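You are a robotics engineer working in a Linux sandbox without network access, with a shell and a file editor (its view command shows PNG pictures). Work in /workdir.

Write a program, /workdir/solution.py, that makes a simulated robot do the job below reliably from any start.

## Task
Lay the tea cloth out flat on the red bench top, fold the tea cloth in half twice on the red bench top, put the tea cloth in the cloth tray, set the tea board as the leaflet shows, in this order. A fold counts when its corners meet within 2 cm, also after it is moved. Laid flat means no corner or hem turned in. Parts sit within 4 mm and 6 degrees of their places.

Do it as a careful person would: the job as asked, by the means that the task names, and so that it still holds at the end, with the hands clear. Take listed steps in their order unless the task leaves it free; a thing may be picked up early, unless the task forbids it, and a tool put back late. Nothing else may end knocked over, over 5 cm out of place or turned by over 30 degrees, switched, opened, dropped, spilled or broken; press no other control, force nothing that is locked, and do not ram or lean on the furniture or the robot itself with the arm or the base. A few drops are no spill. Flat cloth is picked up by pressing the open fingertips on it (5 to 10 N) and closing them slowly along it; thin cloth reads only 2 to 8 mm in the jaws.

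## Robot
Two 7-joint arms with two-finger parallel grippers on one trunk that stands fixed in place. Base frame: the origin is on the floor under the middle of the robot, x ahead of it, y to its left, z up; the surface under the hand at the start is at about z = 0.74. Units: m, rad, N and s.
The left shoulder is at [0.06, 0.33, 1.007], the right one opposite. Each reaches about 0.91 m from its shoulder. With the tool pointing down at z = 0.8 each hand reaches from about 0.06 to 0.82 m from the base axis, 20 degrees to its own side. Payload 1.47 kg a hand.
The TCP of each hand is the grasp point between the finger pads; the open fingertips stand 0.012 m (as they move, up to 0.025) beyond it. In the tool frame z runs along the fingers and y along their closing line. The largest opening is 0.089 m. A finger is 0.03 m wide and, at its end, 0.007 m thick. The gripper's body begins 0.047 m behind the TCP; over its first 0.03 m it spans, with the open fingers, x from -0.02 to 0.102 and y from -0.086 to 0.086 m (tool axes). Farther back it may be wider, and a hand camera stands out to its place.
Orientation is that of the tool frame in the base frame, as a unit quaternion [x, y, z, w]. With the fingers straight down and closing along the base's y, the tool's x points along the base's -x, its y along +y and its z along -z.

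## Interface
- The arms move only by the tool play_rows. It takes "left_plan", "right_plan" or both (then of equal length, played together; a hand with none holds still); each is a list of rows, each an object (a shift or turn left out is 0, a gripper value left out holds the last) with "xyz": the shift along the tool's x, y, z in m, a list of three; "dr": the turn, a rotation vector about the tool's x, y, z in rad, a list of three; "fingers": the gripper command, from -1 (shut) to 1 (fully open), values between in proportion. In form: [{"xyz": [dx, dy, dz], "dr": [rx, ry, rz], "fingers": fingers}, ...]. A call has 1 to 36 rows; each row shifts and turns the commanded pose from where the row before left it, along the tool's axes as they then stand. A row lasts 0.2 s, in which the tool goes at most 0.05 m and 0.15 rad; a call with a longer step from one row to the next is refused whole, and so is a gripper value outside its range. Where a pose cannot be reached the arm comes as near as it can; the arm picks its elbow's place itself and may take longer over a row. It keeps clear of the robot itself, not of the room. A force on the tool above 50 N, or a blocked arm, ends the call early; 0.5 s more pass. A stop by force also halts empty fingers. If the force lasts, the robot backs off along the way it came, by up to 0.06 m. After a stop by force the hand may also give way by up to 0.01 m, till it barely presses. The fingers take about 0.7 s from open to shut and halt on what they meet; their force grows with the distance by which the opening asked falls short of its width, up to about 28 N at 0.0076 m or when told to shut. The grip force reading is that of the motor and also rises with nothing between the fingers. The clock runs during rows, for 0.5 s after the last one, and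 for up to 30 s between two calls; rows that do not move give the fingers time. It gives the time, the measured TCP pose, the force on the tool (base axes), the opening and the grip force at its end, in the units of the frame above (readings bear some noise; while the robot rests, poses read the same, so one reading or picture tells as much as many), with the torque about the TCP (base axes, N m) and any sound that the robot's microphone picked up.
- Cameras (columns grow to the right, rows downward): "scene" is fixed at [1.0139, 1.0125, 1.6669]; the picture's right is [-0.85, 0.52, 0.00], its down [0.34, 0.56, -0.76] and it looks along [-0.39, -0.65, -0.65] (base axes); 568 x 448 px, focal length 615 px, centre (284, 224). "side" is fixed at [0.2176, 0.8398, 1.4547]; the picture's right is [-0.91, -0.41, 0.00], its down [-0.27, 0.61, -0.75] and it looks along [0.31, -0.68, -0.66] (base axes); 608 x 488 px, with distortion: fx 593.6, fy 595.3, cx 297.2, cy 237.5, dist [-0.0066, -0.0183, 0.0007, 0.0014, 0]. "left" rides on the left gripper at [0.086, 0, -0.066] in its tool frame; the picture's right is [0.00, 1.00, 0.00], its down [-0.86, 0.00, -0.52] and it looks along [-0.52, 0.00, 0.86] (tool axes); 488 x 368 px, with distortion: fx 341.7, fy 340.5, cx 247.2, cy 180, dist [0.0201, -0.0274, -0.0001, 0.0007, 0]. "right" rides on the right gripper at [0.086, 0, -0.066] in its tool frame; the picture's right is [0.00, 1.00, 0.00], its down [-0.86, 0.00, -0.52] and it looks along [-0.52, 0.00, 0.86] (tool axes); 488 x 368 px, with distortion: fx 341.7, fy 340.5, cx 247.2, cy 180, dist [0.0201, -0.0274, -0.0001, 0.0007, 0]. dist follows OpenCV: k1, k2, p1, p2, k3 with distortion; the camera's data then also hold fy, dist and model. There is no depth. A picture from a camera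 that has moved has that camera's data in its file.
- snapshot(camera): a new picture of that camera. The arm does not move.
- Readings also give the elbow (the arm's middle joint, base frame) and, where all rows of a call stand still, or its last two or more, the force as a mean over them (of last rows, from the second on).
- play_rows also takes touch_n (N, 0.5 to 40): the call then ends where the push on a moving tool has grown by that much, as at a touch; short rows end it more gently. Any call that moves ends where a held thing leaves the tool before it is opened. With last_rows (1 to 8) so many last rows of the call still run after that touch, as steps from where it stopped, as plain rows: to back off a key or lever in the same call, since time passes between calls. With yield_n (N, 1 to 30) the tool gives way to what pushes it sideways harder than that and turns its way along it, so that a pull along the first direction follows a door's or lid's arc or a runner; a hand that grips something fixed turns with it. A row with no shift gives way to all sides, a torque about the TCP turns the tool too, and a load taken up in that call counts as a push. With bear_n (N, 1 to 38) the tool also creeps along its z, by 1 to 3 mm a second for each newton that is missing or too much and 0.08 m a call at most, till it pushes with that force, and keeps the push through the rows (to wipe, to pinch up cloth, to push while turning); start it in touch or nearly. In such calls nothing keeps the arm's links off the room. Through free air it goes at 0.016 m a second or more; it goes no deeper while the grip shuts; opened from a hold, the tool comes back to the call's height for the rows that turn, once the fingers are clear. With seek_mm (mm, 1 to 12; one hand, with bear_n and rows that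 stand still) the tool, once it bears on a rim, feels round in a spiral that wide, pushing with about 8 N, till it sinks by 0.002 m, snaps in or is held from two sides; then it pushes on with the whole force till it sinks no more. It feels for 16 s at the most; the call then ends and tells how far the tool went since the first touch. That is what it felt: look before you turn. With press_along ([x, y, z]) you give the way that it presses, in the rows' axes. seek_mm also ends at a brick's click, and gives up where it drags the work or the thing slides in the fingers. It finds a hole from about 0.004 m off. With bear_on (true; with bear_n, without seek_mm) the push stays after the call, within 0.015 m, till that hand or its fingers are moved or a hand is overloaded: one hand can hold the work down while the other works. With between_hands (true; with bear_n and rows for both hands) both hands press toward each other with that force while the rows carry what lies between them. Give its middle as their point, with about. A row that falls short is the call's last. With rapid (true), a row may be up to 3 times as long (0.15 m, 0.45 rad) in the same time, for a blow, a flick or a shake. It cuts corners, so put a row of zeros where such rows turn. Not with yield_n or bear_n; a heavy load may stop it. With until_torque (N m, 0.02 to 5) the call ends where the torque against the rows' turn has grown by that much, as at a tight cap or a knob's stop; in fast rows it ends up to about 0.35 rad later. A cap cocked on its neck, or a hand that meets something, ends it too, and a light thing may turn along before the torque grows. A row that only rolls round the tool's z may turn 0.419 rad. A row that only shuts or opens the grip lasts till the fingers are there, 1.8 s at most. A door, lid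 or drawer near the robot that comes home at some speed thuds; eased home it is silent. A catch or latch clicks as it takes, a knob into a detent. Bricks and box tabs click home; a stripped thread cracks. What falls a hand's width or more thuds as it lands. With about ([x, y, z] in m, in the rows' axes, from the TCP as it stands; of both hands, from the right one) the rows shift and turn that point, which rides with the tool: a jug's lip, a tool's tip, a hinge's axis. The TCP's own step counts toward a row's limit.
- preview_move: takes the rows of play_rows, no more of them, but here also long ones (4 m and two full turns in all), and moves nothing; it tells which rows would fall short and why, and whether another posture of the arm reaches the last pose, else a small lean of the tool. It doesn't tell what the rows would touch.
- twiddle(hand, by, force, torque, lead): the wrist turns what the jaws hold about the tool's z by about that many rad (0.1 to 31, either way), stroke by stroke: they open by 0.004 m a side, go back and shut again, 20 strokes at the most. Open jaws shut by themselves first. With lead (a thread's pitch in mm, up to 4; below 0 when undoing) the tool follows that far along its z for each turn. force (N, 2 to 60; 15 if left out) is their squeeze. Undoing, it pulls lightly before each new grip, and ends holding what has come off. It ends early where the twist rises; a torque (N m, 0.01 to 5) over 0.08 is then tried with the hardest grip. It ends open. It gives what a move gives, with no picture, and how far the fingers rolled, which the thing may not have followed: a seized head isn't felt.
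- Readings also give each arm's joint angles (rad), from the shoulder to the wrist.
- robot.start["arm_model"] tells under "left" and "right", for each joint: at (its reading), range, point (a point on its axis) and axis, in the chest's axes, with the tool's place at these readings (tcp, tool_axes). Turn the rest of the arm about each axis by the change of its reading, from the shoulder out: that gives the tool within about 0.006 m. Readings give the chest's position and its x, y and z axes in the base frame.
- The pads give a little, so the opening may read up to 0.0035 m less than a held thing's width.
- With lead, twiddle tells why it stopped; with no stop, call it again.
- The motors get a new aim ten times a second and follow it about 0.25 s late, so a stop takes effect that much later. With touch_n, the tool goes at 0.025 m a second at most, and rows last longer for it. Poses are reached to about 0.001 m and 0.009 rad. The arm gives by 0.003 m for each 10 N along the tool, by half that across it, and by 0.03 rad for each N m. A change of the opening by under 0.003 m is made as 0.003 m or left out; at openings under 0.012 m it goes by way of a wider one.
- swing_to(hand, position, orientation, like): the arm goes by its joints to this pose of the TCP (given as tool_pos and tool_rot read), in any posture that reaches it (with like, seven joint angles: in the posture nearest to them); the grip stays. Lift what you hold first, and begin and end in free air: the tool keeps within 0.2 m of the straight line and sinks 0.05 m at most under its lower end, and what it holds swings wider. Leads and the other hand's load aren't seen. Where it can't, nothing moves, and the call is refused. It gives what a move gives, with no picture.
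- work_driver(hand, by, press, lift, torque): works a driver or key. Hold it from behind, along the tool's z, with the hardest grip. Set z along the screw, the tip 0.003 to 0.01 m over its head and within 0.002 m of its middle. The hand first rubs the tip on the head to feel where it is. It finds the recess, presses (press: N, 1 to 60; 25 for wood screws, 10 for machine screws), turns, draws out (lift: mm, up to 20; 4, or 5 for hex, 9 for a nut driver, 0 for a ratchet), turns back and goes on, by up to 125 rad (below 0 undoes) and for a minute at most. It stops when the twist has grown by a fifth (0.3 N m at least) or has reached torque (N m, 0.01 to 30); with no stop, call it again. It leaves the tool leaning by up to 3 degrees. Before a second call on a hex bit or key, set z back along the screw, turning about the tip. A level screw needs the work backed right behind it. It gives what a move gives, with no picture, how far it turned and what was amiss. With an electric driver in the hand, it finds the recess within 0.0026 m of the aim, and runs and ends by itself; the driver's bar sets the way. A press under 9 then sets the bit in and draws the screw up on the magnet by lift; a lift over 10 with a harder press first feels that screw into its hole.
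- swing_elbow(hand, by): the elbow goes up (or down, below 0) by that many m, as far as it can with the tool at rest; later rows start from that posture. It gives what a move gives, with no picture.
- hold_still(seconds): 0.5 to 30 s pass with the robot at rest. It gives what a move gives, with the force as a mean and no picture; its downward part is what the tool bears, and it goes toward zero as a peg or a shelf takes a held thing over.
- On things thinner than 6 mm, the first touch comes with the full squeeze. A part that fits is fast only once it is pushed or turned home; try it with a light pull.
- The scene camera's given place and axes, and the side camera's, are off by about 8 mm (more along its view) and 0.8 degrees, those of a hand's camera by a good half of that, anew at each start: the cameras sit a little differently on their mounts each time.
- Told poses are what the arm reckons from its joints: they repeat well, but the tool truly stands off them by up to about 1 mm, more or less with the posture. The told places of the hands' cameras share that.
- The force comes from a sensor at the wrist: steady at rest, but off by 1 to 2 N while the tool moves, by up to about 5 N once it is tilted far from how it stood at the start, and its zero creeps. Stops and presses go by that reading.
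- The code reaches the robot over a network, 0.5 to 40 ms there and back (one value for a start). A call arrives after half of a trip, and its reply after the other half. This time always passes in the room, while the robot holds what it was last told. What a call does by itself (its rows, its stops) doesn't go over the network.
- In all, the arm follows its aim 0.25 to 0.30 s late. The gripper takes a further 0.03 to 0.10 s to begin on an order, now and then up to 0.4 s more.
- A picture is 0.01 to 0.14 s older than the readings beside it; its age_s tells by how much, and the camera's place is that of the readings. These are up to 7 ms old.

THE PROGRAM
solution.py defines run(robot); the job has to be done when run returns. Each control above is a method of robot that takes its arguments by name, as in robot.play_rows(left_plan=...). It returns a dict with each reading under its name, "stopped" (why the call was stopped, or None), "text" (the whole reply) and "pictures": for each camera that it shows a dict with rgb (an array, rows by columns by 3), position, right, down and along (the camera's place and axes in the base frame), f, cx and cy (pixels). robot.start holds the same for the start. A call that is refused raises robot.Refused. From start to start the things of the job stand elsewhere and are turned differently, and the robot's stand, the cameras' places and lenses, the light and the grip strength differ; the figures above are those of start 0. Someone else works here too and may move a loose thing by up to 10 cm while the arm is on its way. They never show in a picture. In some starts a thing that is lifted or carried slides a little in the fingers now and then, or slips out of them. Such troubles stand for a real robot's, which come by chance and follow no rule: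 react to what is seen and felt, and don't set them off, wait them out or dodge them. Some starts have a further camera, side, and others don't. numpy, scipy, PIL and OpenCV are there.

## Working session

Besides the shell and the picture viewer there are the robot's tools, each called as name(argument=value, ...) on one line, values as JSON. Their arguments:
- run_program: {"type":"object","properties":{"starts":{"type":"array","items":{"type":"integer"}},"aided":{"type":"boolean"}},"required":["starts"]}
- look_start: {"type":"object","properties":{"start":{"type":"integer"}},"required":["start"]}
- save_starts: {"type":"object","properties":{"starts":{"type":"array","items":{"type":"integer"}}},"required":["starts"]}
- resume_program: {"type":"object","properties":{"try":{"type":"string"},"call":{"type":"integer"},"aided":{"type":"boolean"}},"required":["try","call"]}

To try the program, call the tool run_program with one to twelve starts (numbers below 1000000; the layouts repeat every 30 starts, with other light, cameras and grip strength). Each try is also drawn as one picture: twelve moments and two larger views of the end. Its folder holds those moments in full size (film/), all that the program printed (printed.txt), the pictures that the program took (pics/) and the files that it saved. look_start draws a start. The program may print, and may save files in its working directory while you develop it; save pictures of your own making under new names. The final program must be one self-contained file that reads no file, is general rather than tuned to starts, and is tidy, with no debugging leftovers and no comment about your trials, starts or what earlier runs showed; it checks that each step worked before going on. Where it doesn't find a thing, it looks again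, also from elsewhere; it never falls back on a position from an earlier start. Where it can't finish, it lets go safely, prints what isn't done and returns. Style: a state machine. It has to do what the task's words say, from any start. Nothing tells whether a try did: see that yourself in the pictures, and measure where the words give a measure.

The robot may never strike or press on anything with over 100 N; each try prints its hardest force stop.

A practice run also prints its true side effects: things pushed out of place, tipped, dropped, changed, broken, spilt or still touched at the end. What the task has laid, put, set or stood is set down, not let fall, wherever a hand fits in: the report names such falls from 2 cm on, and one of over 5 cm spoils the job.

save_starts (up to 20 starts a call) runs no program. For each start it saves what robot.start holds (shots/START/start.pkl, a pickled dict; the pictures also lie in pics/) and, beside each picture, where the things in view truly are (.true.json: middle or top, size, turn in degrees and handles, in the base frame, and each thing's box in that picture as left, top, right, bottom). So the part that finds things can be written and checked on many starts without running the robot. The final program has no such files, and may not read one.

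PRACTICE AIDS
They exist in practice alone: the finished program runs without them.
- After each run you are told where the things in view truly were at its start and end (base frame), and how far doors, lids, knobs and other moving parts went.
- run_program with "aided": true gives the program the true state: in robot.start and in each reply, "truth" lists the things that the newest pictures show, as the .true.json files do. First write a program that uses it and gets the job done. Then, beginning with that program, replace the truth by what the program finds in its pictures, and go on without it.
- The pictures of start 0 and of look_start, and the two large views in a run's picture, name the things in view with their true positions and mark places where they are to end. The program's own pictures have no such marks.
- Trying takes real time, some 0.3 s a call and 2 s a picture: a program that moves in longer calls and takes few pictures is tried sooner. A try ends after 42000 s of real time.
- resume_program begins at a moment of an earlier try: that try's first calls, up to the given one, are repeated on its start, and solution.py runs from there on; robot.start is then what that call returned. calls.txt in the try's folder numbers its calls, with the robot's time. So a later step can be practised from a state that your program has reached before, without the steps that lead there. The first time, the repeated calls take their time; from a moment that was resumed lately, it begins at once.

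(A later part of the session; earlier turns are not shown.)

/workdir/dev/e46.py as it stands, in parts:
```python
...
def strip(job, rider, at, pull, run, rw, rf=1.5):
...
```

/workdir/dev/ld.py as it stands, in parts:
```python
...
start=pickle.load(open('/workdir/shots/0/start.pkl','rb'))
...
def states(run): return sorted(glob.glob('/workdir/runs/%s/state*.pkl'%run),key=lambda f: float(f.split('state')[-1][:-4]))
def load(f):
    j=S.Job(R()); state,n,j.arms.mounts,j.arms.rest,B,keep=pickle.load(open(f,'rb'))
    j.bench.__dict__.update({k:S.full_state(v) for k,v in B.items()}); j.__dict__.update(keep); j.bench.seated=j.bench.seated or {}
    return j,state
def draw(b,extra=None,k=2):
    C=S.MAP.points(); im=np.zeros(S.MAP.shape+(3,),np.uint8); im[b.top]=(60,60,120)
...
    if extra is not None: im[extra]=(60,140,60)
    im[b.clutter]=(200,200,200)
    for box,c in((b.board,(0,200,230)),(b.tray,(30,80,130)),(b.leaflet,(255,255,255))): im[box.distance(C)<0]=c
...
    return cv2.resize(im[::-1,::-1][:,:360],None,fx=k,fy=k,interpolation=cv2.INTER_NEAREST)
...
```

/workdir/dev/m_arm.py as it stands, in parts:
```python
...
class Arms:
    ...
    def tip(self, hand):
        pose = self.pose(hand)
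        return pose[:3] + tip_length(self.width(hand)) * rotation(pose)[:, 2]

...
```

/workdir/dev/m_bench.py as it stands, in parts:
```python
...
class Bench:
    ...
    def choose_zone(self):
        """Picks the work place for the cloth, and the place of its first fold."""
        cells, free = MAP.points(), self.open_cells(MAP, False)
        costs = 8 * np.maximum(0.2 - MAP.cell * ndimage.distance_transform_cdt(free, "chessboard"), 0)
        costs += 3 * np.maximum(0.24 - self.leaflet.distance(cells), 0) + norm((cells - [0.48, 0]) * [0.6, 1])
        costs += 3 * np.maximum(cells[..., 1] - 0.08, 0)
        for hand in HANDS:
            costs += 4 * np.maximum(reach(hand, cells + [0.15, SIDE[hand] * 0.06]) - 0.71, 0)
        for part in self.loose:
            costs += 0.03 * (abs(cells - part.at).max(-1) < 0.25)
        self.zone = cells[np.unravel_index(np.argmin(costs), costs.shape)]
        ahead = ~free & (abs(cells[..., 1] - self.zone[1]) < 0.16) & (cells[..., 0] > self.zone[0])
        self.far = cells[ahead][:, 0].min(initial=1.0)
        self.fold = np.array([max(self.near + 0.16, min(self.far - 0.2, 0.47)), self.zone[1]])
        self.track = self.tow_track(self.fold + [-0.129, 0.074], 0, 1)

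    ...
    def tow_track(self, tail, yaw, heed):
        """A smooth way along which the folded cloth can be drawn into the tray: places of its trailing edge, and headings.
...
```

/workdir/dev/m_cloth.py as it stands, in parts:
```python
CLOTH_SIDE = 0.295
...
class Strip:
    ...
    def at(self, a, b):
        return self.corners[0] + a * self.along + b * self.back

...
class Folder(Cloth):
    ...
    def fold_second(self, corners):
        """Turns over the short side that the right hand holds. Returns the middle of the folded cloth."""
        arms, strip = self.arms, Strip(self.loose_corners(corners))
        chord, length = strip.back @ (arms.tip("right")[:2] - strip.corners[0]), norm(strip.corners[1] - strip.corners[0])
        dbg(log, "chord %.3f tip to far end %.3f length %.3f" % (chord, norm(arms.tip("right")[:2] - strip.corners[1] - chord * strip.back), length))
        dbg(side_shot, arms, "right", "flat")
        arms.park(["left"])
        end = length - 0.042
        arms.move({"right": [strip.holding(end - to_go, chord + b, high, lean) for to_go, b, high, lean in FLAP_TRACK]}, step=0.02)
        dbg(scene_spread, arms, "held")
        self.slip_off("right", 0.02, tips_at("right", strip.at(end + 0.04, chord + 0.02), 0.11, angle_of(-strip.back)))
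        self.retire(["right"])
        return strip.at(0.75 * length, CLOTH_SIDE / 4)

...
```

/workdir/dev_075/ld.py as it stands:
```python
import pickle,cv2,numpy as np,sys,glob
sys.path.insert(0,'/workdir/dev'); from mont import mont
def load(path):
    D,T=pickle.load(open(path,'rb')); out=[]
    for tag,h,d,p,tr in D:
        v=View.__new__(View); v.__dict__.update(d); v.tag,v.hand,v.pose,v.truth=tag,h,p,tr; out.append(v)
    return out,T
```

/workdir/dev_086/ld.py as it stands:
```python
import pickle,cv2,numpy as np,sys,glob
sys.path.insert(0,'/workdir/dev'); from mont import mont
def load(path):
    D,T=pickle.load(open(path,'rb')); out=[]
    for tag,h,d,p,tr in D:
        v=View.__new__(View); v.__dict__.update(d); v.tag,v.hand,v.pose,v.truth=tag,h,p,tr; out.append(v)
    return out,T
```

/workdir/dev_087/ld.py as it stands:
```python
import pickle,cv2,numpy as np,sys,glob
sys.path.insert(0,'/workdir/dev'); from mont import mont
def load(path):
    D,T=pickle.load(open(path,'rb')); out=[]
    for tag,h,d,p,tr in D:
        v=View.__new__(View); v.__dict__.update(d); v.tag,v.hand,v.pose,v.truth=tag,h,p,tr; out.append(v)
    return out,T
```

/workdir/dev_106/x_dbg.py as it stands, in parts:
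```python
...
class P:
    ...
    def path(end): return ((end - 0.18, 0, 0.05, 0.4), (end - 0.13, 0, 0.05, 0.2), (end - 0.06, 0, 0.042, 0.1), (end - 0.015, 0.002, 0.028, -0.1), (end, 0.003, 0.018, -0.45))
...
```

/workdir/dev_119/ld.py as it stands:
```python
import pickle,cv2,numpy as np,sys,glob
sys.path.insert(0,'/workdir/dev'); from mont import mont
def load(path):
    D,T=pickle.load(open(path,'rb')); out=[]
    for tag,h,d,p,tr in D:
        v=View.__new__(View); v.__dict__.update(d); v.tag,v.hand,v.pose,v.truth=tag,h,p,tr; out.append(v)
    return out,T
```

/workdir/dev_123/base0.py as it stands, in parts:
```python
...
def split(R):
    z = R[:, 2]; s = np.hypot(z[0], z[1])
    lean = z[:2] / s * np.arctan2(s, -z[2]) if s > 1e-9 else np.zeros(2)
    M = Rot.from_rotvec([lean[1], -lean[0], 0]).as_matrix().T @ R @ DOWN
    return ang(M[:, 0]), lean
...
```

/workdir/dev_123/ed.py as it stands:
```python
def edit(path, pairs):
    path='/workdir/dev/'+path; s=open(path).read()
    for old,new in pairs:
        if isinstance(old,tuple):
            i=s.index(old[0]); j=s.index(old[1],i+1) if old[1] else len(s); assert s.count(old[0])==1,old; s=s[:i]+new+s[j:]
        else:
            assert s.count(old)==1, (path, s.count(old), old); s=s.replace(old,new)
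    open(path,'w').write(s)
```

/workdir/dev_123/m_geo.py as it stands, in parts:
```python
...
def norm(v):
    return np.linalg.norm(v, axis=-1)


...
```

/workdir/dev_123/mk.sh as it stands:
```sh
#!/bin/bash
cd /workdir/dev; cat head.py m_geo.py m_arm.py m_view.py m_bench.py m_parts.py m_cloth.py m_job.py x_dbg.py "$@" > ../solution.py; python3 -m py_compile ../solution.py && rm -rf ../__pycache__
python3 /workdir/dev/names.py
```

```bash
cd /workdir; cat dev/x_dbg.py; cat dev/ld.py; cat dev/pics.sh
```

```text
NAME = {'tasting cup': 'cup', 'brewing pot': 'pot', 'tea strainer': 'strainer', 'pot lid': 'lid', 'leaf caddy': 'caddy'}
def dbg(f, *args): return f(*args)
def save_o(im):
    save_o.n += 1; cv2.imwrite('o%02d.png' % save_o.n, im)
save_o.n = 0
def cl(a):
    t = truth(a.shot, 'tea cloth')
    if t: log('   cloth', np.array(t[0]['own_corners']).tolist(), 'open', t[0]['lies_open'], 'top', t[0]['top_z'])
    return np.array(t[0]['own_corners']) if t else None
def st(a, tag, hs=HANDS):
    l = a.last
    log('  ', tag, *[f"| {h[0]} {a.tip(h)} w{l[h+'_width']}" for h in hs], (l['stopped'] or '')[:20])
def scene(a):
    a.shot = a.robot.snapshot(camera='scene'); return cl(a)
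def true_part(a, kind, at):
    T = [t for t in a.shot.get('truth', []) if NAME.get(t['name']) == kind.name]
    return min(T, key=lambda t: norm(np.array(t['centre'][:2]) - at)) if T else None
def part_error(a, part, tag, fresh=False):
    if fresh: save_o(a.view('left' if a.pose('left')[2] < 1 else 'right').rgb[..., ::-1])
    t = true_part(a, part.kind, part.at)
    if not fresh and (not t or norm(part.at - t['centre'][:2]) < 0.002): return
    log(' ', part.kind.name, part.at, tag, t and (np.round(1000 * (part.at - t['centre'][:2]), 1), t['tilt'], t['foot_top_z']), 't', a.last['time'])
def held_error(a, part, at):
    v = a.view('left'); t = true_part(a, part.kind, at); save_o(v.rgb[..., ::-1])
    pickle.dump((v.__dict__, part.kind.name, at, a.pose('left'), a.shot.get('truth')), open('held%02d.pkl' % save_o.n, 'wb'))
    log('   held', t and (np.round(1000 * (t['centre'][:2] - at), 1), t['tilt'], t['foot_top_z']), 'q', np.round(a.last['left_joint angles'], 1))
def show_sight(self, v, s, G):
    a = self.arms; t = truth(a.shot, 'tea cloth'); C = np.array(t[0]['own_corners']) if t else None
    pickle.dump((v.__dict__, G.low, t), open('sight%02d.pkl' % (save_o.n + 1), 'wb'))
    im = v.plan(G, BENCH_Z + 0.002)[0][::-1, ::-1, ::-1].copy()
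    def px(p): return tuple(np.round(np.array(G.shape) - 1 - (p[:2] - G.low) / G.cell).astype(int)[::-1].tolist())
    for k in s.corners:
        for e, l in k.hems: cv2.line(im, px(k.at), px(k.at + e * l), (0, 255, 0) if k.skew < 0.22 else (255, 128, 0), 1)
    if C is not None:
        for k, q in enumerate(C): cv2.circle(im, px(q), 4, (0, 255, 255), 1); cv2.putText(im, str(k), px(q + 0.005), 0, 0.5, (0, 255, 255), 1)
        t = truth(a.shot, 'tea cloth')[0]
        cv2.putText(im, 'open %.2f top %.3f A %.2f' % (t['lies_open'], t['top_z'], s.area / .295 ** 2), (5, 390), 0, 0.6, (0, 255, 255), 1)
    mm = lambda x: np.round(1000 * np.asarray(x)).astype(int)
    save_o(im); log('  o%d' % save_o.n, 'sides', mm(s.sides), 'area %.3f' % (s.area / .295 ** 2), 'cuts', mm(s.cuts), 'dent', mm(s.dent()), 'true', C is not None and (t['lies_open'], mm(norm(C - np.roll(C, 1, 0))), mm(norm(C[:2] - C[2:]))))
    if C is not None and norm(C - C[0]).max() < 0.08: spread(a, '     ')
def pick_pairs(self, sight, pairs, skip):
    t = truth(self.arms.shot, 'tea cloth') if hasattr(self.arms, 'shot') else None
    if not t: return pairs
    C = np.array(t[0]['own_corners'])[:, :2]
    log('pairs', skip, [['%d/%d' % (np.argmin(norm(C - c)), 1000 * norm(C - c).min()) for c in p] for p in pairs])
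    return pairs
def stow_depth(d): return d
def fold_path(path, length): return path
def variant():
    f = '/workdir/dev/variant.txt'; n = int(open(f).read())
    if 'runs' in os.getcwd(): open(f, 'w').write(str(n + 1))
    log('variant', n); return n
def spread(a, tag=''):
    t = truth(a.shot, 'tea cloth')
    if not t: return log(tag, 'not seen')
    C = np.array(t[0]['own_corners']); D = C[:, None] - C[None]
    log(tag, 'max2d %.0f max3d %.0f' % (1000 * norm(D[..., :2]).max(), 1000 * norm(D).max()), np.round(1000 * (C - [*C.mean(0)[:2], .74])).astype(int).tolist(), 'top', t[0]['top_z'])
def side_shot(a, h, tag=''):
    v = a.view(h); spread(a, tag); save_o(cv2.resize(v.rgb[:300, 60:428, ::-1], (400, 326)))
def top_shot(a, h, p, tag='', d=0.3):
    a.move({h: view_pose(above(p, 0), d, PI, hand=h)}, width=OPEN); v = a.view(h); spread(a, tag)
    G = Grid(np.asarray(p) - 0.13, np.asarray(p) + 0.13, 0.0008); im = v.plan(G, BENCH_Z + 0.005)[0][::-1, ::-1, ::-1].copy()
    for t in truth(a.shot, 'tea cloth'):
        for k, q in enumerate(np.array(t['own_corners'])):
            q = v.ground(v.project(q), BENCH_Z + 0.005); px = tuple(np.round(np.array(G.shape) - 1 - (q[:2] - G.low) / G.cell).astype(int)[::-1].tolist())
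            cv2.circle(im, px, 2, (0, 255, 255), -1); cv2.putText(im, str(k), (px[0] + 3, px[1] - 3), 0, 0.4, (0, 255, 255), 1)
    save_o(im); return v
def scene_spread(a, tag):
    a.shot = a.robot.snapshot(camera='scene'); spread(a, tag)
def trouble_log(job, e):
    a = job.arms; log('TROUBLE', e, a.pose('left')[:3], a.pose('right')[:3], 'call', a.robot.n)
    if not isinstance(e, Trouble):
        import traceback; log(traceback.format_exc()[-700:])
def save_board(P, v):
    pickle.dump((v.__dict__, tuple(P.bench.board), P.arms.shot.get('truth')), open('board%02d.pkl' % len(P.bench.seated), 'wb'))
class Counted:
    """Counts the calls, so that the log names resume points."""
    def __init__(self, robot): self.robot, self.start, self.Refused, self.n = robot, robot.start, robot.Refused, 0
    def __getattr__(self, name):
        def call(**k):
            self.n += 1
            r = getattr(self.robot, name)(**k)
            if 'right_elbow' in r and r['right_elbow'][1] < -0.47: log('ELBOW', self.n, np.array(r['right_elbow']), np.array(r['right_joint angles'][:3]), np.array(r['right_tool_pos']))
            return r
        return call
def flat_state(x):
    if isinstance(x, Part): return ('Part', x.kind.name, x.at, x.base)
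    if isinstance(x, Box): return ('Box',) + tuple(x)
    if isinstance(x, list): return [flat_state(y) for y in x]
    if isinstance(x, dict): return {SEATS.index(k): flat_state(y) for k, y in x.items()}
    return x
def full_state(x):
    if isinstance(x, list): return [full_state(y) for y in x]
    if isinstance(x, dict): return {SEATS[k]: full_state(y) for k, y in x.items()}
    if isinstance(x, tuple) and not isinstance(x[0], str): return x
    if isinstance(x, tuple) and x[0] == 'Part': return Part([k for k in KINDS if k.name == x[1]][0], *x[2:])
    if isinstance(x, tuple) and x[0] == 'Box': return Box(*x[1:])
    return x
def enter(job, state):
    import time
    a = job.arms; log('>', state, 'call', a.robot.n, 't', a.last['time'], 'wall', int(time.time() - enter.t0))
    keep = {k: v for k, v in job.__dict__.items() if isinstance(v, (str, int, float, np.ndarray, dict))}
    pickle.dump((state, a.robot.n, a.mounts, a.rest, {k: flat_state(v) for k, v in job.bench.__dict__.items() if k != 'arms'}, keep), open('state%.1f.pkl' % a.last['time'], 'wb'))
    if job.done >= globals().get('STOP_DONE', 9) or state in STOP_AT or a.last['time'] - enter.__dict__.setdefault('s0', a.last['time']) > CAP: raise SystemExit
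import time, glob
enter.t0 = time.time(); log('clock', time.strftime('%H:%M:%S'))
def restore(job, state):
    t = job.arms.last['time']
    if t < 1: return state
    F = sorted(glob.glob('/workdir/runs/*_start%d/state*.pkl' % START), key=lambda f: (round(abs(float(f.split('state')[-1][:-4]) - t), 1), f))
    state, job.arms.robot.n, job.arms.mounts, job.arms.rest, B, keep = pickle.load(open(F[0], 'rb')); log('restored', F[0], t)
    job.bench.__dict__.update({k: full_state(v) for k, v in B.items()}); job.__dict__.update(keep); job.tries = Counter(take_up=1); job.lately = Counter(); job.bench.seated = job.bench.seated or {}; job.bench.__dict__.setdefault('track', job.bench.tow_track(job.bench.fold + [-0.129, 0.074], 0, 1))
    global STOP_AT; STOP_AT = RESUMED_STOP; globals().get('on_resume', id)(job)
    return RESUME.get(state, state)
def run(robot):
    try: Job(Counted(robot)).work()
    except SystemExit: pass
    except Exception:
        import traceback; log(traceback.format_exc()[-900:])
def stow_profile(to_go, h, l): return h, l
def stow_moves(self, poses, to_go): self.arms.move({'left': poses[1:]}, step=0.02)
def right_shot(a, p, tag, yaw=1.0, d=0.3):
    a.move({'right': view_pose(above(p, 0.01), d, yaw, -0.45, 'right')}, width=OPEN); v = a.view('right'); spread(a, tag)
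    c = v.project(above(p, 0.01)).astype(int).clip([130, 100], [358, 268]); save_o(cv2.resize(v.rgb[c[1] - 100:c[1] + 100, c[0] - 130:c[0] + 130, ::-1], (520, 400), interpolation=cv2.INTER_CUBIC))
def tow_sides(b): return range(4)

def stroke_force(f): return f
"""loads a saved state into a Job without a robot"""
import sys,pickle,os,glob; sys.path.insert(0,'/workdir')
import numpy as np,cv2
start=pickle.load(open('/workdir/shots/0/start.pkl','rb'))
import solution as S
class R:
    class Refused(Exception): pass
    start=start
def states(run): return sorted(glob.glob('/workdir/runs/%s/state*.pkl'%run),key=lambda f: float(f.split('state')[-1][:-4]))
def load(f):
    j=S.Job(R()); state,n,j.arms.mounts,j.arms.rest,B,keep=pickle.load(open(f,'rb'))
    j.bench.__dict__.update({k:S.full_state(v) for k,v in B.items()}); j.__dict__.update(keep); j.bench.seated=j.bench.seated or {}
    return j,state
def draw(b,extra=None,k=2):
    C=S.MAP.points(); im=np.zeros(S.MAP.shape+(3,),np.uint8); im[b.top]=(60,60,120)
    im[b.top&(b.hindrance(C,False)>0)]=(90,90,170)
    if extra is not None: im[extra]=(60,140,60)
    im[b.clutter]=(200,200,200)
    for box,c in((b.board,(0,200,230)),(b.tray,(30,80,130)),(b.leaflet,(255,255,255))): im[box.distance(C)<0]=c
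    for p in b.loose: im[S.norm(C-p.at)<p.kind.radius]=(200,200,0) if b.hindrance(p.at,False)==0 else (0,0,255)
    return cv2.resize(im[::-1,::-1][:,:360],None,fx=k,fy=k,interpolation=cv2.INTER_NEAREST)
def sight(run,k,j=None,level=.002):
    d,low,t=pickle.load(open('/workdir/runs/%s/sight%02d.pkl'%(run,k),'rb')); v=S.View.__new__(S.View); v.__dict__.update(d); G=S.Grid(low,low+.6,.0015)
    s=S.Sight(v,G,j.bench.open_cells(G) if j else np.ones(G.shape,bool),level); s.t=t[0] if t else None; s.v=v; s.G=G; return s
#!/bin/bash
# pics.sh cols scale RUN:first-last ... : montage of o*.png
cd /workdir; python3 - "$@" <<'Q'
import sys,glob,os,numpy as np; sys.path.insert(0,'/workdir/dev'); from mont import mont
cols=int(sys.argv[1]); F=[];L=[]
for a in sys.argv[3:]:
    r,n=a.split(':'); p,s=r.split('.'); d=glob.glob('runs/%s_start%s*'%(p,s))[0]; N=[]
    for x in n.split(','):
        x=[int(y) for y in x.split('-')]; N+=range(x[0],x[-1]+1)
    for k in N:
        f=d+'/o%02d.png'%k
        if os.path.exists(f): F.append(f); L.append('%s o%d'%(s,k))
mont(F,'view/a.png',cols,float(sys.argv[2]),L)
Q
```

```bash
cd /workdir; sed -n 100,170p runs/124_start397/log.txt | cut -c1-220; sed -n 205,219p runs/124_start393/log.txt | cut -c1-220; cd dev; PYTHONPATH=. python3 - <<'E'
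from ld import *
import re
seen={}
for d in sorted(glob.glob('/workdir/runs/1[012]*_start*')):
    run=os.path.basename(d); n=int(re.search(r'start(\d+)',run).group(1))
    F=states(run)
    if len(F)<3: continue
    try: j,s=load(F[1])
    except Exception as e: continue
    b=j.bench
    if b.zone is None: continue
    seen[n%30]=(run,np.round(b.zone,3),np.round(b.fold,3),np.round(b.ends,3),round(b.near,3),round(b.zone[1]-b.ends[0],3))
for k in sorted(seen): print(k,*seen[k])
E
```

```text
   pulled .007 | l [.647 .094 .741] w0.0 | r [ .408 -.157  .741] w0.0 
   pulled .011 | l [.412 .088 .741] w0.0 | r [ .659 -.145  .741] w0.0 
> judge call 376 t 727.0 wall 852
  o9 sides [295 295 295 295] area 1.012 cuts [7 4 3 6] dent 2 true (1.0 array([296 297 296 294]) array([419 417]))
> fold call 380 t 735.2 wall 857
   held | l [.529 .106 .745] w0.0023 | r [ .539 -.166  .745] w0.0023 
  o10 sides [148 301 148 295] area .511 cuts [5 2 8 2] dent 14 true (0.51 array([296   5 295   2]) array([297 294]))
loose [[ .353 -.171]
 [ .352  .128]] off [[ 1.505 -3.72 ]
 [ .524  .836]]
   ridge | l [ .462 -.086  .765] w0.0023 
raised max2d 297 max3d 297 [[10 -149 3] [11 -146 1] [-12 147 1] [-11 147 3]] top .843
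in max2d 297 max3d 297 [[10 -149 3] [11 -146 1] [-12 147 1] [-11 147 3]] top .843
   side | r [ .43  -.132  .764] w0.0028 
shut max2d 297 max3d 297 [[17 -148 4] [17 -145 1] [-17 147 1] [-16 146 3]] top .843
  o14 sides [330 199 194 150] area .477 cuts [24 12  3  3] dent 33 true (0.47 array([288   6 287   2]) array([289 286]))
loose [[ .352 -.206]
 [ .358  .103]] off [[ -.915 -35.149]
 [  6.309 -25.561]]
chord .055 tip to far end .256 length .309
flat max2d 285 max3d 289 [[0 -142 48] [-4 -142 44] [2 143 1] [3 142 3]] top .794
held max2d 21 max3d 46 [[4 -6 42] [-1 -12 42] [-3 9 1] [-2 8 3]] top .786
  o16 sides [147 147 147 147] area .253 cuts [2 5 4 5] dent 1 true (0.26 array([ 4 11 11  2]) array([5 9]))
      max2d 10 max3d 11 [[2 4 4] [-3 -5 9] [-1 2 1] [0 1 3]] top .76
notch .012
> stow call 430 t 827.3 wall 1127
  o17 sides [147 147 146 147] area .252 cuts [2 6 4 4] dent 1 true (0.26 array([ 4 11 11  2]) array([5 9]))
      max2d 10 max3d 11 [[2 4 4] [-3 -5 9] [-1 2 1] [0 1 3]] top .76
> survey call 437 t 843.9 wall 1136
straighten right [ .731 -.237 -.721] [ .488 -.368  1.08 ]
survey 8 0
> clear call 470 t 885.6 wall 1171
relay cup left [.62  .559] [.58 .48]
   carry 9 top .000 w .0437 lean 0 gap .010 [.621 .56  .791 4.132] [.58  .48  .781 3.022]
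   hover [-.2 -.3]
> clear call 486 t 911.3 wall 1191
relay lid left [.701 .52 ] [.54 .34]
straighten left [-1.386 -.185  .707] [.421 .579 1.08 ]
   carry 20 top .000 w .0177 lean 0 gap .010 [.701 .519 .794 3.43 ] [.54  .34  .784 3.162]
   hover [-.2  .9]
> clear call 504 t 942.3 wall 1212
straighten left [ .007 -.162 -.559] [.42  .581 1.081]
> judge call 506 t 945.8 wall 1214
  o18 sides [149 149 148 149] area .259 cuts [3 5 2 3] dent 1 true (0.26 array([ 4 11 11  2]) array([5 9]))
      max2d 10 max3d 11 [[2 4 4] [-3 -5 9] [-1 2 1] [0 1 3]] top .76
> stow call 510 t 955.0 wall 1219
  o19 sides [147 147 145 147] area .252 cuts [0 4 3 5] dent 1 true (0.26 array([ 4 11 11  2]) array([5 9]))
      max2d 10 max3d 11 [[2 4 4] [-3 -5 9] [-1 2 1] [0 1 3]] top .76
   shut | l [.46  .027 .742] w0.0076 
   edge | l [.458 .028 .755] w0.0076 
   in tray | l [.673 .78  .758] w0.006 
> judge_tray call 527 t 998.5 wall 1367
  o20 sides [147 151 150 145] area .256 cuts [3 6 2 4] dent 2 true (0.26 array([ 2 12 13  2]) array([ 3 11]))
      max2d 11 max3d 13 [[-4 1 9] [7 -2 14] [-3 1 6] [-2 1 8]] top .761
straighten left [-1.216 -.171  .553] [.42  .58  1.081]
notch .021
> survey call 535 t 1009.8 wall 1374
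survey 8 0
> clear call 566 t 1042.8 wall 1403
relay cup left [.58  .479] [.56 .44]
   carry 6 top .000 w .0437 lean 0 gap .010 [.58  .479 .79  3.021] [.56  .44  .781 2.958]
   hover [.2 .3]
> clear call 582 t 1064.3 wall 1420
> judge_tray call 583 t 1067.3 wall 1421
  o21 sides [147 150 150 146] area .256 cuts [4 7 2 3] dent 2 true (0.26 array([ 2 12 13  2]) array([ 3 11]))
      max2d 11 max3d 13 [[-4 1 9] [7 -2 14] [-3 1 6] [-2 1 8]] top .761
notch .015
> shake_out call 590 t 1076.2 wall 1428
   held | l [.628 .77  .766] w0.0032 
> judge call 603 t 1118.2 wall 1566
  o22 sides [108 273 153 290] area .423 cuts [ 2  6  9 12] dent 12 true (0.43 array([256  47 227  18]) array([271 213]))
> smooth call 570 t 1226.3 wall 1405
   pulled .018 | l [ .608 -.085  .742] w0.0 | r [ .38  -.345  .742] w0.0 
   pulled .007 | l [ .364 -.102  .742] w0.0 | r [ .619 -.325  .742] w0.0 
straighten left [-1.379 -.183  .696] [.42  .58  1.081]
> judge call 591 t 1272.8 wall 1457
  o22 sides [292 291 293 293] area .993 cuts [7 3 5 2] dent 2 true (0.99 array([292 296 292 296]) array([418 413]))
> fold call 595 t 1282.8 wall 1464
   held | l [ .488 -.077  .745] w0.0024 | r [ .505 -.344  .746] w0.0024 
  o23 sides [149 299 147 294] area .509 cuts [5 2 6 1] dent 14 true (0.51 array([295   6 294   5]) array([297 292]))
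loose [[ .341 -.35 ]
 [ .341 -.053]] off [[-.498 -2.366]
 [ .123 -.274]]
   ridge | l [ .45  -.265  .765] w0.0024 
TROUBLE a move was stopped: stopped in row 26 (right hand): the arm was blocked (hand on something outside); the commanded pose is now the measured one [ .459 -.254  .785] [ .429 -.407  .858] call 616
> judge call 622 t 1342.8 wall 1617Traceback (most recent call last):
  File "<stdin>", line 1, in <module>
  File "/workdir/dev/ld.py", line 3, in <module>
    import numpy as np,cv2
ModuleNotFoundError: No module named 'cv2'
```

```bash
cd /workdir/dev; echo $PYTHONPATH; python3 - <<'E'
import sys; sys.path.insert(0,'/workdir/dev')
from ld import *
import re
seen={}
for d in sorted(glob.glob('/workdir/runs/1[012]*_start*')):
    run=os.path.basename(d); n=int(re.search(r'start(\d+)',run).group(1))
    F=states(run)
    if len(F)<3: continue
    try: j,s=load(F[1])
    except Exception as e: continue
    b=j.bench
    if b.zone is None: continue
    seen[n%30]=(run,np.round(b.zone,3),np.round(b.fold,3),np.round(b.ends,3),round(b.near,3),round(b.zone[1]-b.ends[0],3))
for k in sorted(seen): print(k,*seen[k])
E
ls /workdir/runs/124_start393/ | head -30; ls /workdir/runs/124_start393/film
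```

```text
clock 03:00:22
0 124_start390 [0.52 0.  ] [0.48 0.  ] [-0.665  0.73 ] 0.32 0.665
1 123_start361 [0.48 0.  ] [0.47 0.  ] [-0.415  0.985] 0.27 0.415
2 107_start332 [0.505 0.   ] [0.47 0.  ] [-0.415  0.97 ] 0.175 0.415
3 124_start393 [ 0.475 -0.2  ] [ 0.47 -0.2 ] [-0.42   0.975] 0.275 0.22
4 107_start334 [ 0.48  -0.135] [ 0.47  -0.135] [-0.77  0.63] 0.225 0.635
5 123_start365 [0.48 0.  ] [0.47 0.  ] [-0.425  0.975] 0.28 0.425
6 107_start336 [ 0.575 -0.02 ] [ 0.535 -0.02 ] [-0.465  0.94 ] 0.375 0.445
7 124_start397 [ 0.52 -0.02] [ 0.48 -0.02] [-0.33  1.  ] 0.32 0.31
8 119_start338 [ 0.46  -0.015] [ 0.47  -0.015] [-0.67  0.73] 0.225 0.655
9 107_start339 [ 0.525 -0.05 ] [ 0.485 -0.05 ] [-0.66  0.73] 0.325 0.61
10 107_start340 [0.48  0.005] [0.47  0.005] [-0.565  0.83 ] 0.22 0.57
11 123_start371 [ 0.52  -0.055] [ 0.48  -0.055] [-0.47  0.92] 0.32 0.415
12 107_start342 [0.48 0.02] [0.47 0.02] [-0.415  0.985] 0.27 0.435
13 122_start343 [0.48 0.03] [0.47 0.03] [-0.515  0.875] 0.275 0.545
14 124_start374 [0.48 0.  ] [0.47 0.  ] [-0.625  0.775] 0.275 0.625
15 107_start345 [0.39 0.03] [0.415 0.03 ] [-0.47  0.93] 0.17 0.5
16 123_start346 [ 0.525 -0.045] [ 0.485 -0.045] [-0.465  0.93 ] 0.325 0.42
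17 124_start377 [0.525 0.   ] [0.485 0.   ] [-0.665  0.725] 0.325 0.665
18 124_start378 [ 0.565 -0.085] [ 0.525 -0.085] [-0.815  0.585] 0.365 0.73
19 123_start349 [ 0.52 -0.08] [ 0.48 -0.08] [-0.37  1.  ] 0.32 0.29
20 123_start350 [0.525 0.   ] [0.485 0.   ] [-0.47   0.935] 0.325 0.47
21 123_start351 [ 0.46  -0.015] [ 0.47  -0.015] [-0.475  0.92 ] 0.23 0.46
22 123_start352 [0.48  0.035] [0.47  0.035] [-0.51  0.88] 0.275 0.545
23 123_start353 [ 0.46  -0.055] [ 0.47  -0.055] [-0.365  1.005] 0.225 0.31
24 124_start384 [0.48  0.055] [0.47  0.055] [-0.62   0.785] 0.27 0.675
25 124_start385 [0.48 0.  ] [0.47 0.  ] [-0.625  0.78 ] 0.275 0.625
26 124_start386 [ 0.48 -0.09] [ 0.47 -0.09] [-0.72  0.68] 0.275 0.63
27 124_start387 [ 0.42  -0.015] [ 0.455 -0.015] [-0.415  0.98 ] 0.22 0.4
28 124_start388 [0.48  0.005] [0.47  0.005] [-0.62   0.775] 0.27 0.625
29 124_start389 [ 0.475 -0.12 ] [ 0.47 -0.12] [-0.81  0.58] 0.275 0.69
calls.txt
film
film.png
log.txt
o01.png
o02.png
o03.png
o04.png
o05.png
o06.png
o07.png
o08.png
o09.png
o10.png
o11.png
o12.png
o13.png
o14.png
o15.png
o16.png
o17.png
o18.png
o19.png
o20.png
o21.png
o22.png
o23.png
o24.png
o25.png
o26.png
00_0s.png
01_54s.png
02_114s.png
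03_245s.png
04_388s.png
05_592s.png
06_813s.png
07_1009s.png
08_1248s.png
09_1712s.png
10_2105s.png
11_2507s.png
```

```bash
cd /workdir/dev; python3 - <<'E'
import sys; sys.path.insert(0,'/workdir/dev')
from ld import *
ims=[]
for run in ['124_start393']+[os.path.basename(d) for d in sorted(glob.glob('/workdir/runs/1[012]*_start*')) if int(d.split('start')[1])%30==3][:2]:
    j,s=load(states(run)[1]); b=j.bench; print(run,b.zone,b.board,b.tray,b.leaflet)
    b.__dict__.setdefault('track', b.tow_track(b.fold + [-0.129, 0.074], 0, 1))
    ims.append(draw(b))
cv2.imwrite('/workdir/view/a.png',np.vstack(ims))
E
sed -n 1,200p /workdir/dev/m_geo.py | grep -n "def \|^[A-Z]" 
```

```text
clock 03:00:32
124_start393 [ 0.475 -0.2  ] Box(centre=array([0.407, 0.603]), yaw=np.float64(-1.5712087160645039), size=array([0.252, 0.148])) Box(centre=array([0.73 , 0.615]), yaw=np.float64(-1.3788101090755203), size=array([0.21, 0.21])) Box(centre=array([0.755, 0.21 ]), yaw=np.float64(-1.6231562043547265), size=array([0.42 , 0.193]))
107_start333 [ 0.46  -0.135] Box(centre=array([0.407, 0.605]), yaw=np.float64(-1.576233494062943), size=array([0.252, 0.148])) Box(centre=array([0.725, 0.62 ]), yaw=np.float64(-1.3788101090755203), size=array([0.21, 0.21])) Box(centre=array([0.755, 0.215]), yaw=np.float64(-1.5882496193148399), size=array([0.42 , 0.193]))
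124_start393 [ 0.475 -0.2  ] Box(centre=array([0.407, 0.603]), yaw=np.float64(-1.5712087160645039), size=array([0.252, 0.148])) Box(centre=array([0.73 , 0.615]), yaw=np.float64(-1.3788101090755203), size=array([0.21, 0.21])) Box(centre=array([0.755, 0.21 ]), yaw=np.float64(-1.6231562043547265), size=array([0.42 , 0.193]))
1:PI = np.pi
2:HANDS = ("left", "right")
3:OTHER = {"left": "right", "right": "left"}
4:SIDE = {"left": 1.0, "right": -1.0}
5:SHOULDER = {"left": np.array([0.06, 0.33, 1.007]), "right": np.array([0.06, -0.33, 1.007])}
6:BENCH_Z = 0.74
7:OPEN = 0.089
8:UPPER_ARM, FOREARM = 0.298, 0.351
9:CAMERA_AT = np.array([0.086, 0.0, -0.066])
10:CAMERA_AXES = np.array([[0, 1, 0], [-0.855, 0, -0.518], [-0.518, 0, 0.855]]).T
11:CAMERA_TILT = 0.545
12:HAND_BALLS = np.array([  # x, y, z in the tool frame and radius
21:def wrap(angle):
25:def norm(v):
29:def unit(v):
33:def heading(angle):
37:def angle_of(v):
41:def across(v):
45:def turned(v, angle):
49:def above(xy, height):
53:def tip_length(width):
58:def finger_command(width):
65:def rotation(pose):
70:def attitude(R):
76:def easy_yaw(hand, point):
81:def twist(hand, point, yaw):
85:def flange_of(hand, pose):
90:def wrist_distance(hand, pose):
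95:def reach(hand, xy):
99:def pose_at(hand, point, yaw, lean=(0, 0), beyond=0.0):
111:def view_pose(target, distance, yaw, tilt=CAMERA_TILT, hand=None):
123:def hand_shape(width):
132:def placed(poses, shape):
136:def arm_balls(hand, pose, elbow=None):
150:def arm_gap(poses):
```

View /workdir/view/a.png

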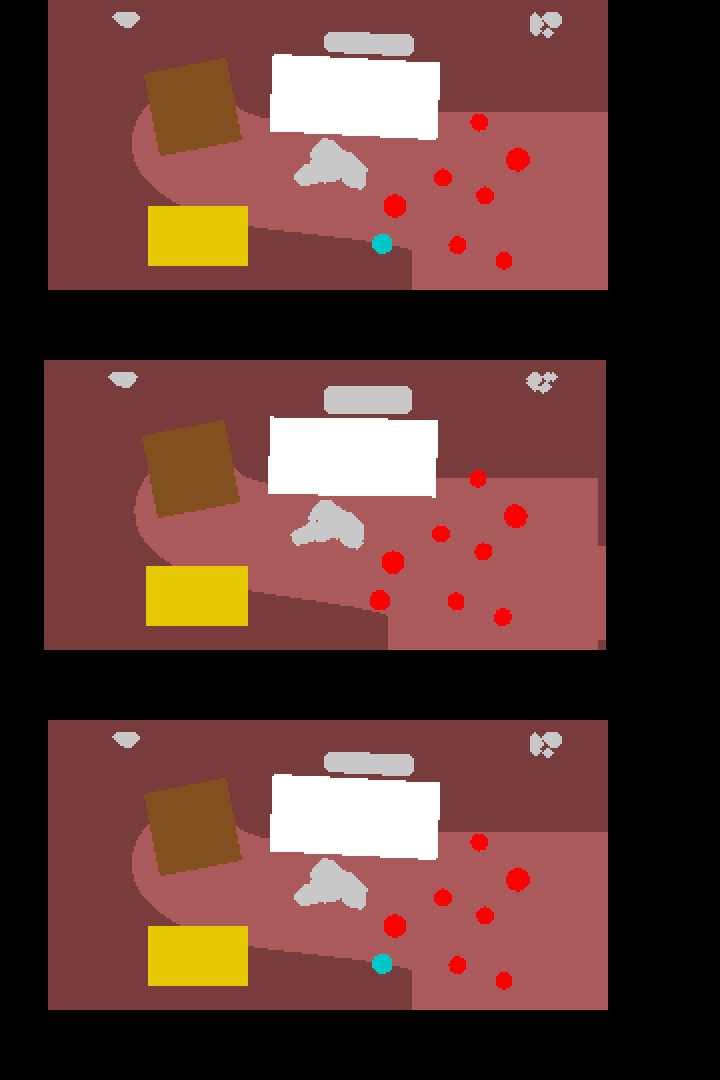

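```bash
cd /workdir/dev; cat > /tmp/p.py <<'E'
import sys; sys.path.insert(0,'/workdir/dev')
from ed import edit
edit('m_bench.py',[("        costs += 3 * np.maximum(cells[..., 1] - 0.08, 0)\n","        costs += 3 * np.maximum(cells[..., 1] - 0.08, 0) + 12 * np.maximum(self.ends[0] + 0.275 - cells[..., 1], 0)\n")])
edit('m_cloth.py',[("        end = length - 0.042\n","        end = length - CLOTH_SIDE + norm(arms.tip(\"right\")[:2] - strip.at(length, chord)) - 0.002\n")])
E
python3 /tmp/p.py; cat seq.sh; cat folds.py | head -40; bash seq.sh 124 | sed 's/\[o\([0-9]*\) 0\?\([.0-9]*\)\]/\1:\2/g; s/ b b.*/ b../' | cut -c1-700
```

```text
#!/bin/bash
# seq.sh PREFIX : compact state sequence of each run
cd /workdir; python3 - $1 <<'Q'
import sys,glob,re
for d in sorted(glob.glob('runs/%s_*'%sys.argv[1])):
    out=[];wall=0;last=None
    for l in open(d+'/log.txt'):
        if l.startswith('>'):
            w=l.split(); wall=w[-1]; s=w[1]
            k={'judge':'','clear':'c','hang':'h','take_up':'UP','shake_out':'UP','open_kite':'K','lay_anew':'A','smooth':'S','draw_hem':'D','slide_heap':'sl','tow':'t','sweep':'W','turn_over':'TURN','set_board':'b','wake':''}.get(s,s)
            if k: out.append(k+('@'+w[3] if s in('fold','stow','turn_over') else ''))
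            last=s
        elif l.startswith('TROUBLE'): out.append('!'+('' if 'let_go' in l else '('+' '.join(l.split()[2:5])+')'))
        elif last=='judge' and ' sides ' in l:
            m=re.search(r'(o\d+) .*area +([\d.]+).*true \(?([\w.]+)',l); out.append('[%s %s]'%(m[1],m[3]))
        elif 'max2d' in l and l.startswith('   '): out.append('<'+l.split()[1]+'>')
        elif l.startswith('zone'): out.append(l.strip()[4:].split('parts')[0])
    print(d[-3:],'wall',wall,' '.join(out).replace('c c','cc').replace('c c','cc').replace('h h','hh').replace('h h','hh'))
Q
import sys,glob,re,numpy as np
def arr(l): return np.array([[float(v) for v in g.split()] for g in re.findall(r'\[([-\d ]+)\]',l)])
A=[]
for p in sys.argv[1:]:
  for d in sorted(glob.glob('/workdir/runs/%s_*'%p)):
    s=open(d+'/log.txt').read()
    for m in re.finditer(r'chord (\S+) tip to far end (\S+) length (\S+)\n(flat.*)\n(?:[^h].*\n)*?(held max.*)\n(?:.*\n){0,4}?\s+o\d+ sides (\[.*?\]).*\n(\s+max2d.*)\n',s):
        F,H,E=[arr(m.group(k)) for k in (4,5,7)]
        lo=np.argsort(-F[:,1]); b=lo[:2][np.argmin(F[lo[:2],2])]; two=[k for k in lo[:2] if k!=b][0]; o=[b,two,(b+2)%4,(two+2)%4]
        f=lambda X,z=0:' '.join(('%3d,%3d'%(x[0],x[1]))+(',%2d'%x[2] if z else '')+'|' for x in (X[o]-X[two]*[1,1,0])[[0,2,3]])
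        print(d[-12:].replace('_start','.'),m.group(1),m.group(2),m.group(3),'flat',f(F)[9:],'held',f(H,1)[12:],'end',f(E,1),m.group(6),int(np.linalg.norm(E[:,None]-E[None],axis=-1).max()))
        A.append((E[o]-E[two])[[0,2,3],:2])
print(np.round(np.median(A,0),1).tolist(),np.round(np.std(A,0),1).tolist())
374 wall 3272  [.48 .  ] near .275 far .765  c !(grip on the) survey ccccccc 1:.22 sl 2:.23 D 3:.41 A 4:.77 t 5:.8 S 6:.77 t 7:.8 A 8:.83 S 9:.79 t 10:.83 A 11:.78 t 12:.87 S 13:.85 S 14:.83 A 15:.87 S 16:.95 S 17:.91 t 18:.94 A 19:.92 S 20:.91 S 21:.93 A 22:.87 S 23:.87 S 24:.92 A 25:.78 S 26:.85 S 27:.75 t 28:.81 S 29:.82 A 30:.78 t 31:.87 S 32:.84 t 33:.85 A 34:.75 t 35:.84 S 36:.84 S 37:.85 sl 38:.82 A 39:.83 S 40:.84 S 41:.96 S 42:.9 t 43:.91 A 44:.79 S 45:.89 S 46:.87 A
377 wall 1838  [.525 .   ] near .325 far .755  c !(grip on the) survey ccccc 1:.25 sl 2:.28 D 3:.46 A 4:.78 t 5:.91 S 6:.91 t 7:.92 A 8:.95 S 9:.97 S 10:.98 fold@357 <15> stow@421 <15> judge_tray <12> survey b..
378 wall 3466  [ .565 -.085] near .365 far .85  ccccccc 1:.24 D 2:.27 A 3:.85 S 4:.89 S 5:.93 S 6:.92 t 7:.96 A 8:.93 S 9:.94 S 10:.89 A 11:.93 S 12:.99 S 13:1.0 t 14:1.0 A 15:.96 S 16:.96 S 17:.98 fold@519 <20> stow@571 <20> judge_tray <21> survey c judge_tray <21> UP 28:.24 <58> sl 29:.25 <54> UP 30:.28 sl 31:.28 D 32:.29 D 33:.3 D 34:.33 sl 35:.33 D 36:.34 D 37:.36 D 38:.38 D 39:.35 sl 40:.37 D 41:.45 D 42:.48 D 43:.48 D 44:.48 D 45:.48 UP 46:.37 D 47:.38 A 48:.53 D 49:.57 A 50:.55 D 51:.67 t 52:.69 A 53:.95 S 54:.99 S 55:1.0 t 56:.98 A 57:.96 S 58:.98 S
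384 wall 2444  [.48  .055] near .27 far .745  ccccc 1:.25 D 2:.38 A 3:.63 t 4:.72 t 5:.89 S 6:.88 t 7:.93 S 8:.89 t 9:.91 A 10:.92 S 11:.92 S 12:.79 sl 13:.89 A 14:.73 t 15:.76 t 16:.89 S 17:.9 A 18:.81 S 19:.84 t 20:.87 S 21:.85 A 22:.92 S 23:.97 S 24:.99 fold@581 <22> stow@633 <22> judge_tray <29> survey b..
385 wall 1514  [.48 .  ] near .275 far .745  ccccccc 1:.23 sl 2:.26 D 3:.45 A 4:.91 S 5:.95 S 6:.98 fold@261 <8> stow@313 <8> judge_tray <9> survey b..
386 wall 1381  [ .48 -.09] near .275 far .73  ccccccccc 1:.19 sl 2:.24 D 3:.46 A 4:.94 S 5:.98 fold@273 <9> stow@323 <9> judge_tray <6> survey b..
387 wall 1523  [ .42  -.015] near .22 far .655  cccccccc 1:.28 sl 2:.29 D 3:.49 A 4:.89 S 5:.98 S 6:.99 fold@277 <5> stow@327 <5> judge_tray <5> survey b..
388 wall 1596  [.48  .005] near .27 far .73  cccccccc 1:.25 sl 2:.28 D 3:.52 A 4:.9 S 5:.98 S 6:1.0 fold@278 <6> stow@331 <6> judge_tray <8> survey b..
389 wall 1485  [ .475 -.12 ] near .275 far .785  ccccc !(hand met something) survey cc 1:.25 D 2:.4 A 3:.85 S 4:.99 fold@258 <6> stow@308 <6> judge_tray <8> survey b..
390 wall 3736  [.52 .  ] near .32 far .83  cccccc 1:.29 sl 2:.31 D 3:.5 A 4:.87 S 5:.92 S 6:.89 A 7:.83 t 8:.93 S 9:.93 S 10:.94 A 11:.96 S 12:.92 t 13:.96 A 14:.91 S 15:.87 S 16:.88 A 17:.99 S 18:1.0 S 19:.99 t 20:1.0 A 21:.97 S 22:.97 fold@576 !(short side was) 30:.28 <79> sl 31:.34 A 32:.34 D 33:.32 A 34:.3 D 35:.36 A 36:.44 D 37:.56 A 38:.58 D 39:.71 t 40:.77 t 41:.79 S !(move was stopped:) ! 42:.81 t 43:.81 A 44:.91 S 45:.93 t 46:.94 A 47:.88 S 48:.91 S 49:.99 S 50:.96 t 51:.96 A 52:.96 S 53:.99 fold@1069 <22> stow@1122 <22> judge_tray <23> survey b
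393 wall 3559  [ .475 -.2  ] near .275 far 1.0  ccccccc !(hand met something) survey cc 1:.21 sl 2:.26 D 3:.37 A 4:.7 t 5:.87 S 6:.93 S 7:.91 t 8:.92 A 9:.78 t 10:.84 S 11:.43 sl 12:.54 D 13:.71 t 14:.78 t 15:.85 S 16:.85 t 17:.94 S 18:.96 t 19:.96 A 20:.96 S 21:.97 S 22:.99 fold@595 !(move was stopped:) 24:.51 A 25:.46 D 26:.47 A 27:.38 D 28:.45 A 29:.42 D 30:.46 A 31:.37 UP 32:.57 A 33:.84 S 34:.91 S 35:.98 S 36:.92 t 37:.95 A 38:.93 S 39:.97 fold@915 !(move was stopped:) 41:.49 A 42:.87 S 43:.92 S 44:.98 S 45:.99 fold@1041 !(move was stopped:) 47:.5 A
397 wall 4074  [ .52 -.02] near .32 far .775  cc !(grip on the) survey ccccccc 1:.22 sl 2:.27 D 3:.45 A 4:.76 t 5:.79 S 6:.83 A 7:.94 S 8:.98 S 9:1.0 fold@380 <10> stow@430 <10> survey ccc 18:.26 <10> stow@510 <10> judge_tray <11> survey cc judge_tray <11> UP 22:.43 A 23:.45 D 24:.49 A 25:.49 D 26:.49 A 27:.43 D 28:.43 A 29:.41 D 30:.42 UP 31:.34 D 32:.37 D 33:.39 A 34:.41 D 35:.44 A 36:.43 D 37:.43 A 38:.48 A 39:.55 A 40:.52 D 41:.55 A 42:.57 A 43:.54 D 44:.64 t 45:.71 t 46:.73 A 47:.74 t 48:.8 S 49:.88 S 50:.87 t 51:.91 S 52:.98 S 53:.99 fold@1160 <15> stow@1210
```

```bash
cd /workdir; grep -h " o1[2-7] sides" runs/124_start378/log.txt; grep -h " o1[7-9] sides\| o2[0-2] sides" runs/124_start390/log.txt; dev/pics.sh 6 0.8 124.378:2,3,13 124.390:3,4,18 124.374:2,3,4 124.377:2,3,4 124.384:1,2,3 124.393:2,3,4 124.397:2,3,4 124.386:2,3,4
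```

```text
  o12 sides [295 296 293 289] area .995 cuts [ 9  6 19  4] dent 4 true (0.99 array([277 281 285 274]) array([411 378]))
  o13 sides [297 297 294 291] area 1.006 cuts [10  5 15  4] dent 3 true (1.0 array([281 282 286 276]) array([415 380]))
  o14 sides [294 294 295 295] area 1.003 cuts [10  6 14  5] dent 3 true (1.0 array([281 281 284 277]) array([414 380]))
  o15 sides [289 300 291 282] area .974 cuts [7 5 6 0] dent 6 true (0.96 array([289 262 284 288]) array([402 392]))
  o16 sides [283 288 288 292] area .958 cuts [4 8 6 5] dent 7 true (0.96 array([294 269 281 282]) array([397 399]))
  o17 sides [290 292 289 292] area .981 cuts [5 7 6 5] dent 3 true (0.98 array([295 274 284 289]) array([403 403]))
  o17 sides [298 295 287 293] area .989 cuts [ 7  4  5 24] dent 15 true (0.99 array([284 266 263 294]) array([403 378]))
  o18 sides [297 298 296 293] area 1.010 cuts [ 6  5  3 22] dent 14 true (1.0 array([295 271 266 296]) array([414 381]))
  o19 sides [298 298 295 293] area 1.012 cuts [ 5  3  2 22] dent 14 true (0.99 array([295 274 267 295]) array([415 383]))
  o20 sides [299 295 294 295] area 1.009 cuts [13  8  4 22] dent 14 true (1.0 array([296 273 268 296]) array([416 383]))
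  o21 sides [284 300 296 282] area .972 cuts [ 7  5  2 10] dent 4 true (0.97 array([271 281 290 294]) array([401 402]))
  o22 sides [292 293 290 292] area .987 cuts [6 7 3 7] dent 3 true (0.97 array([285 294 287 291]) array([413 405]))
```

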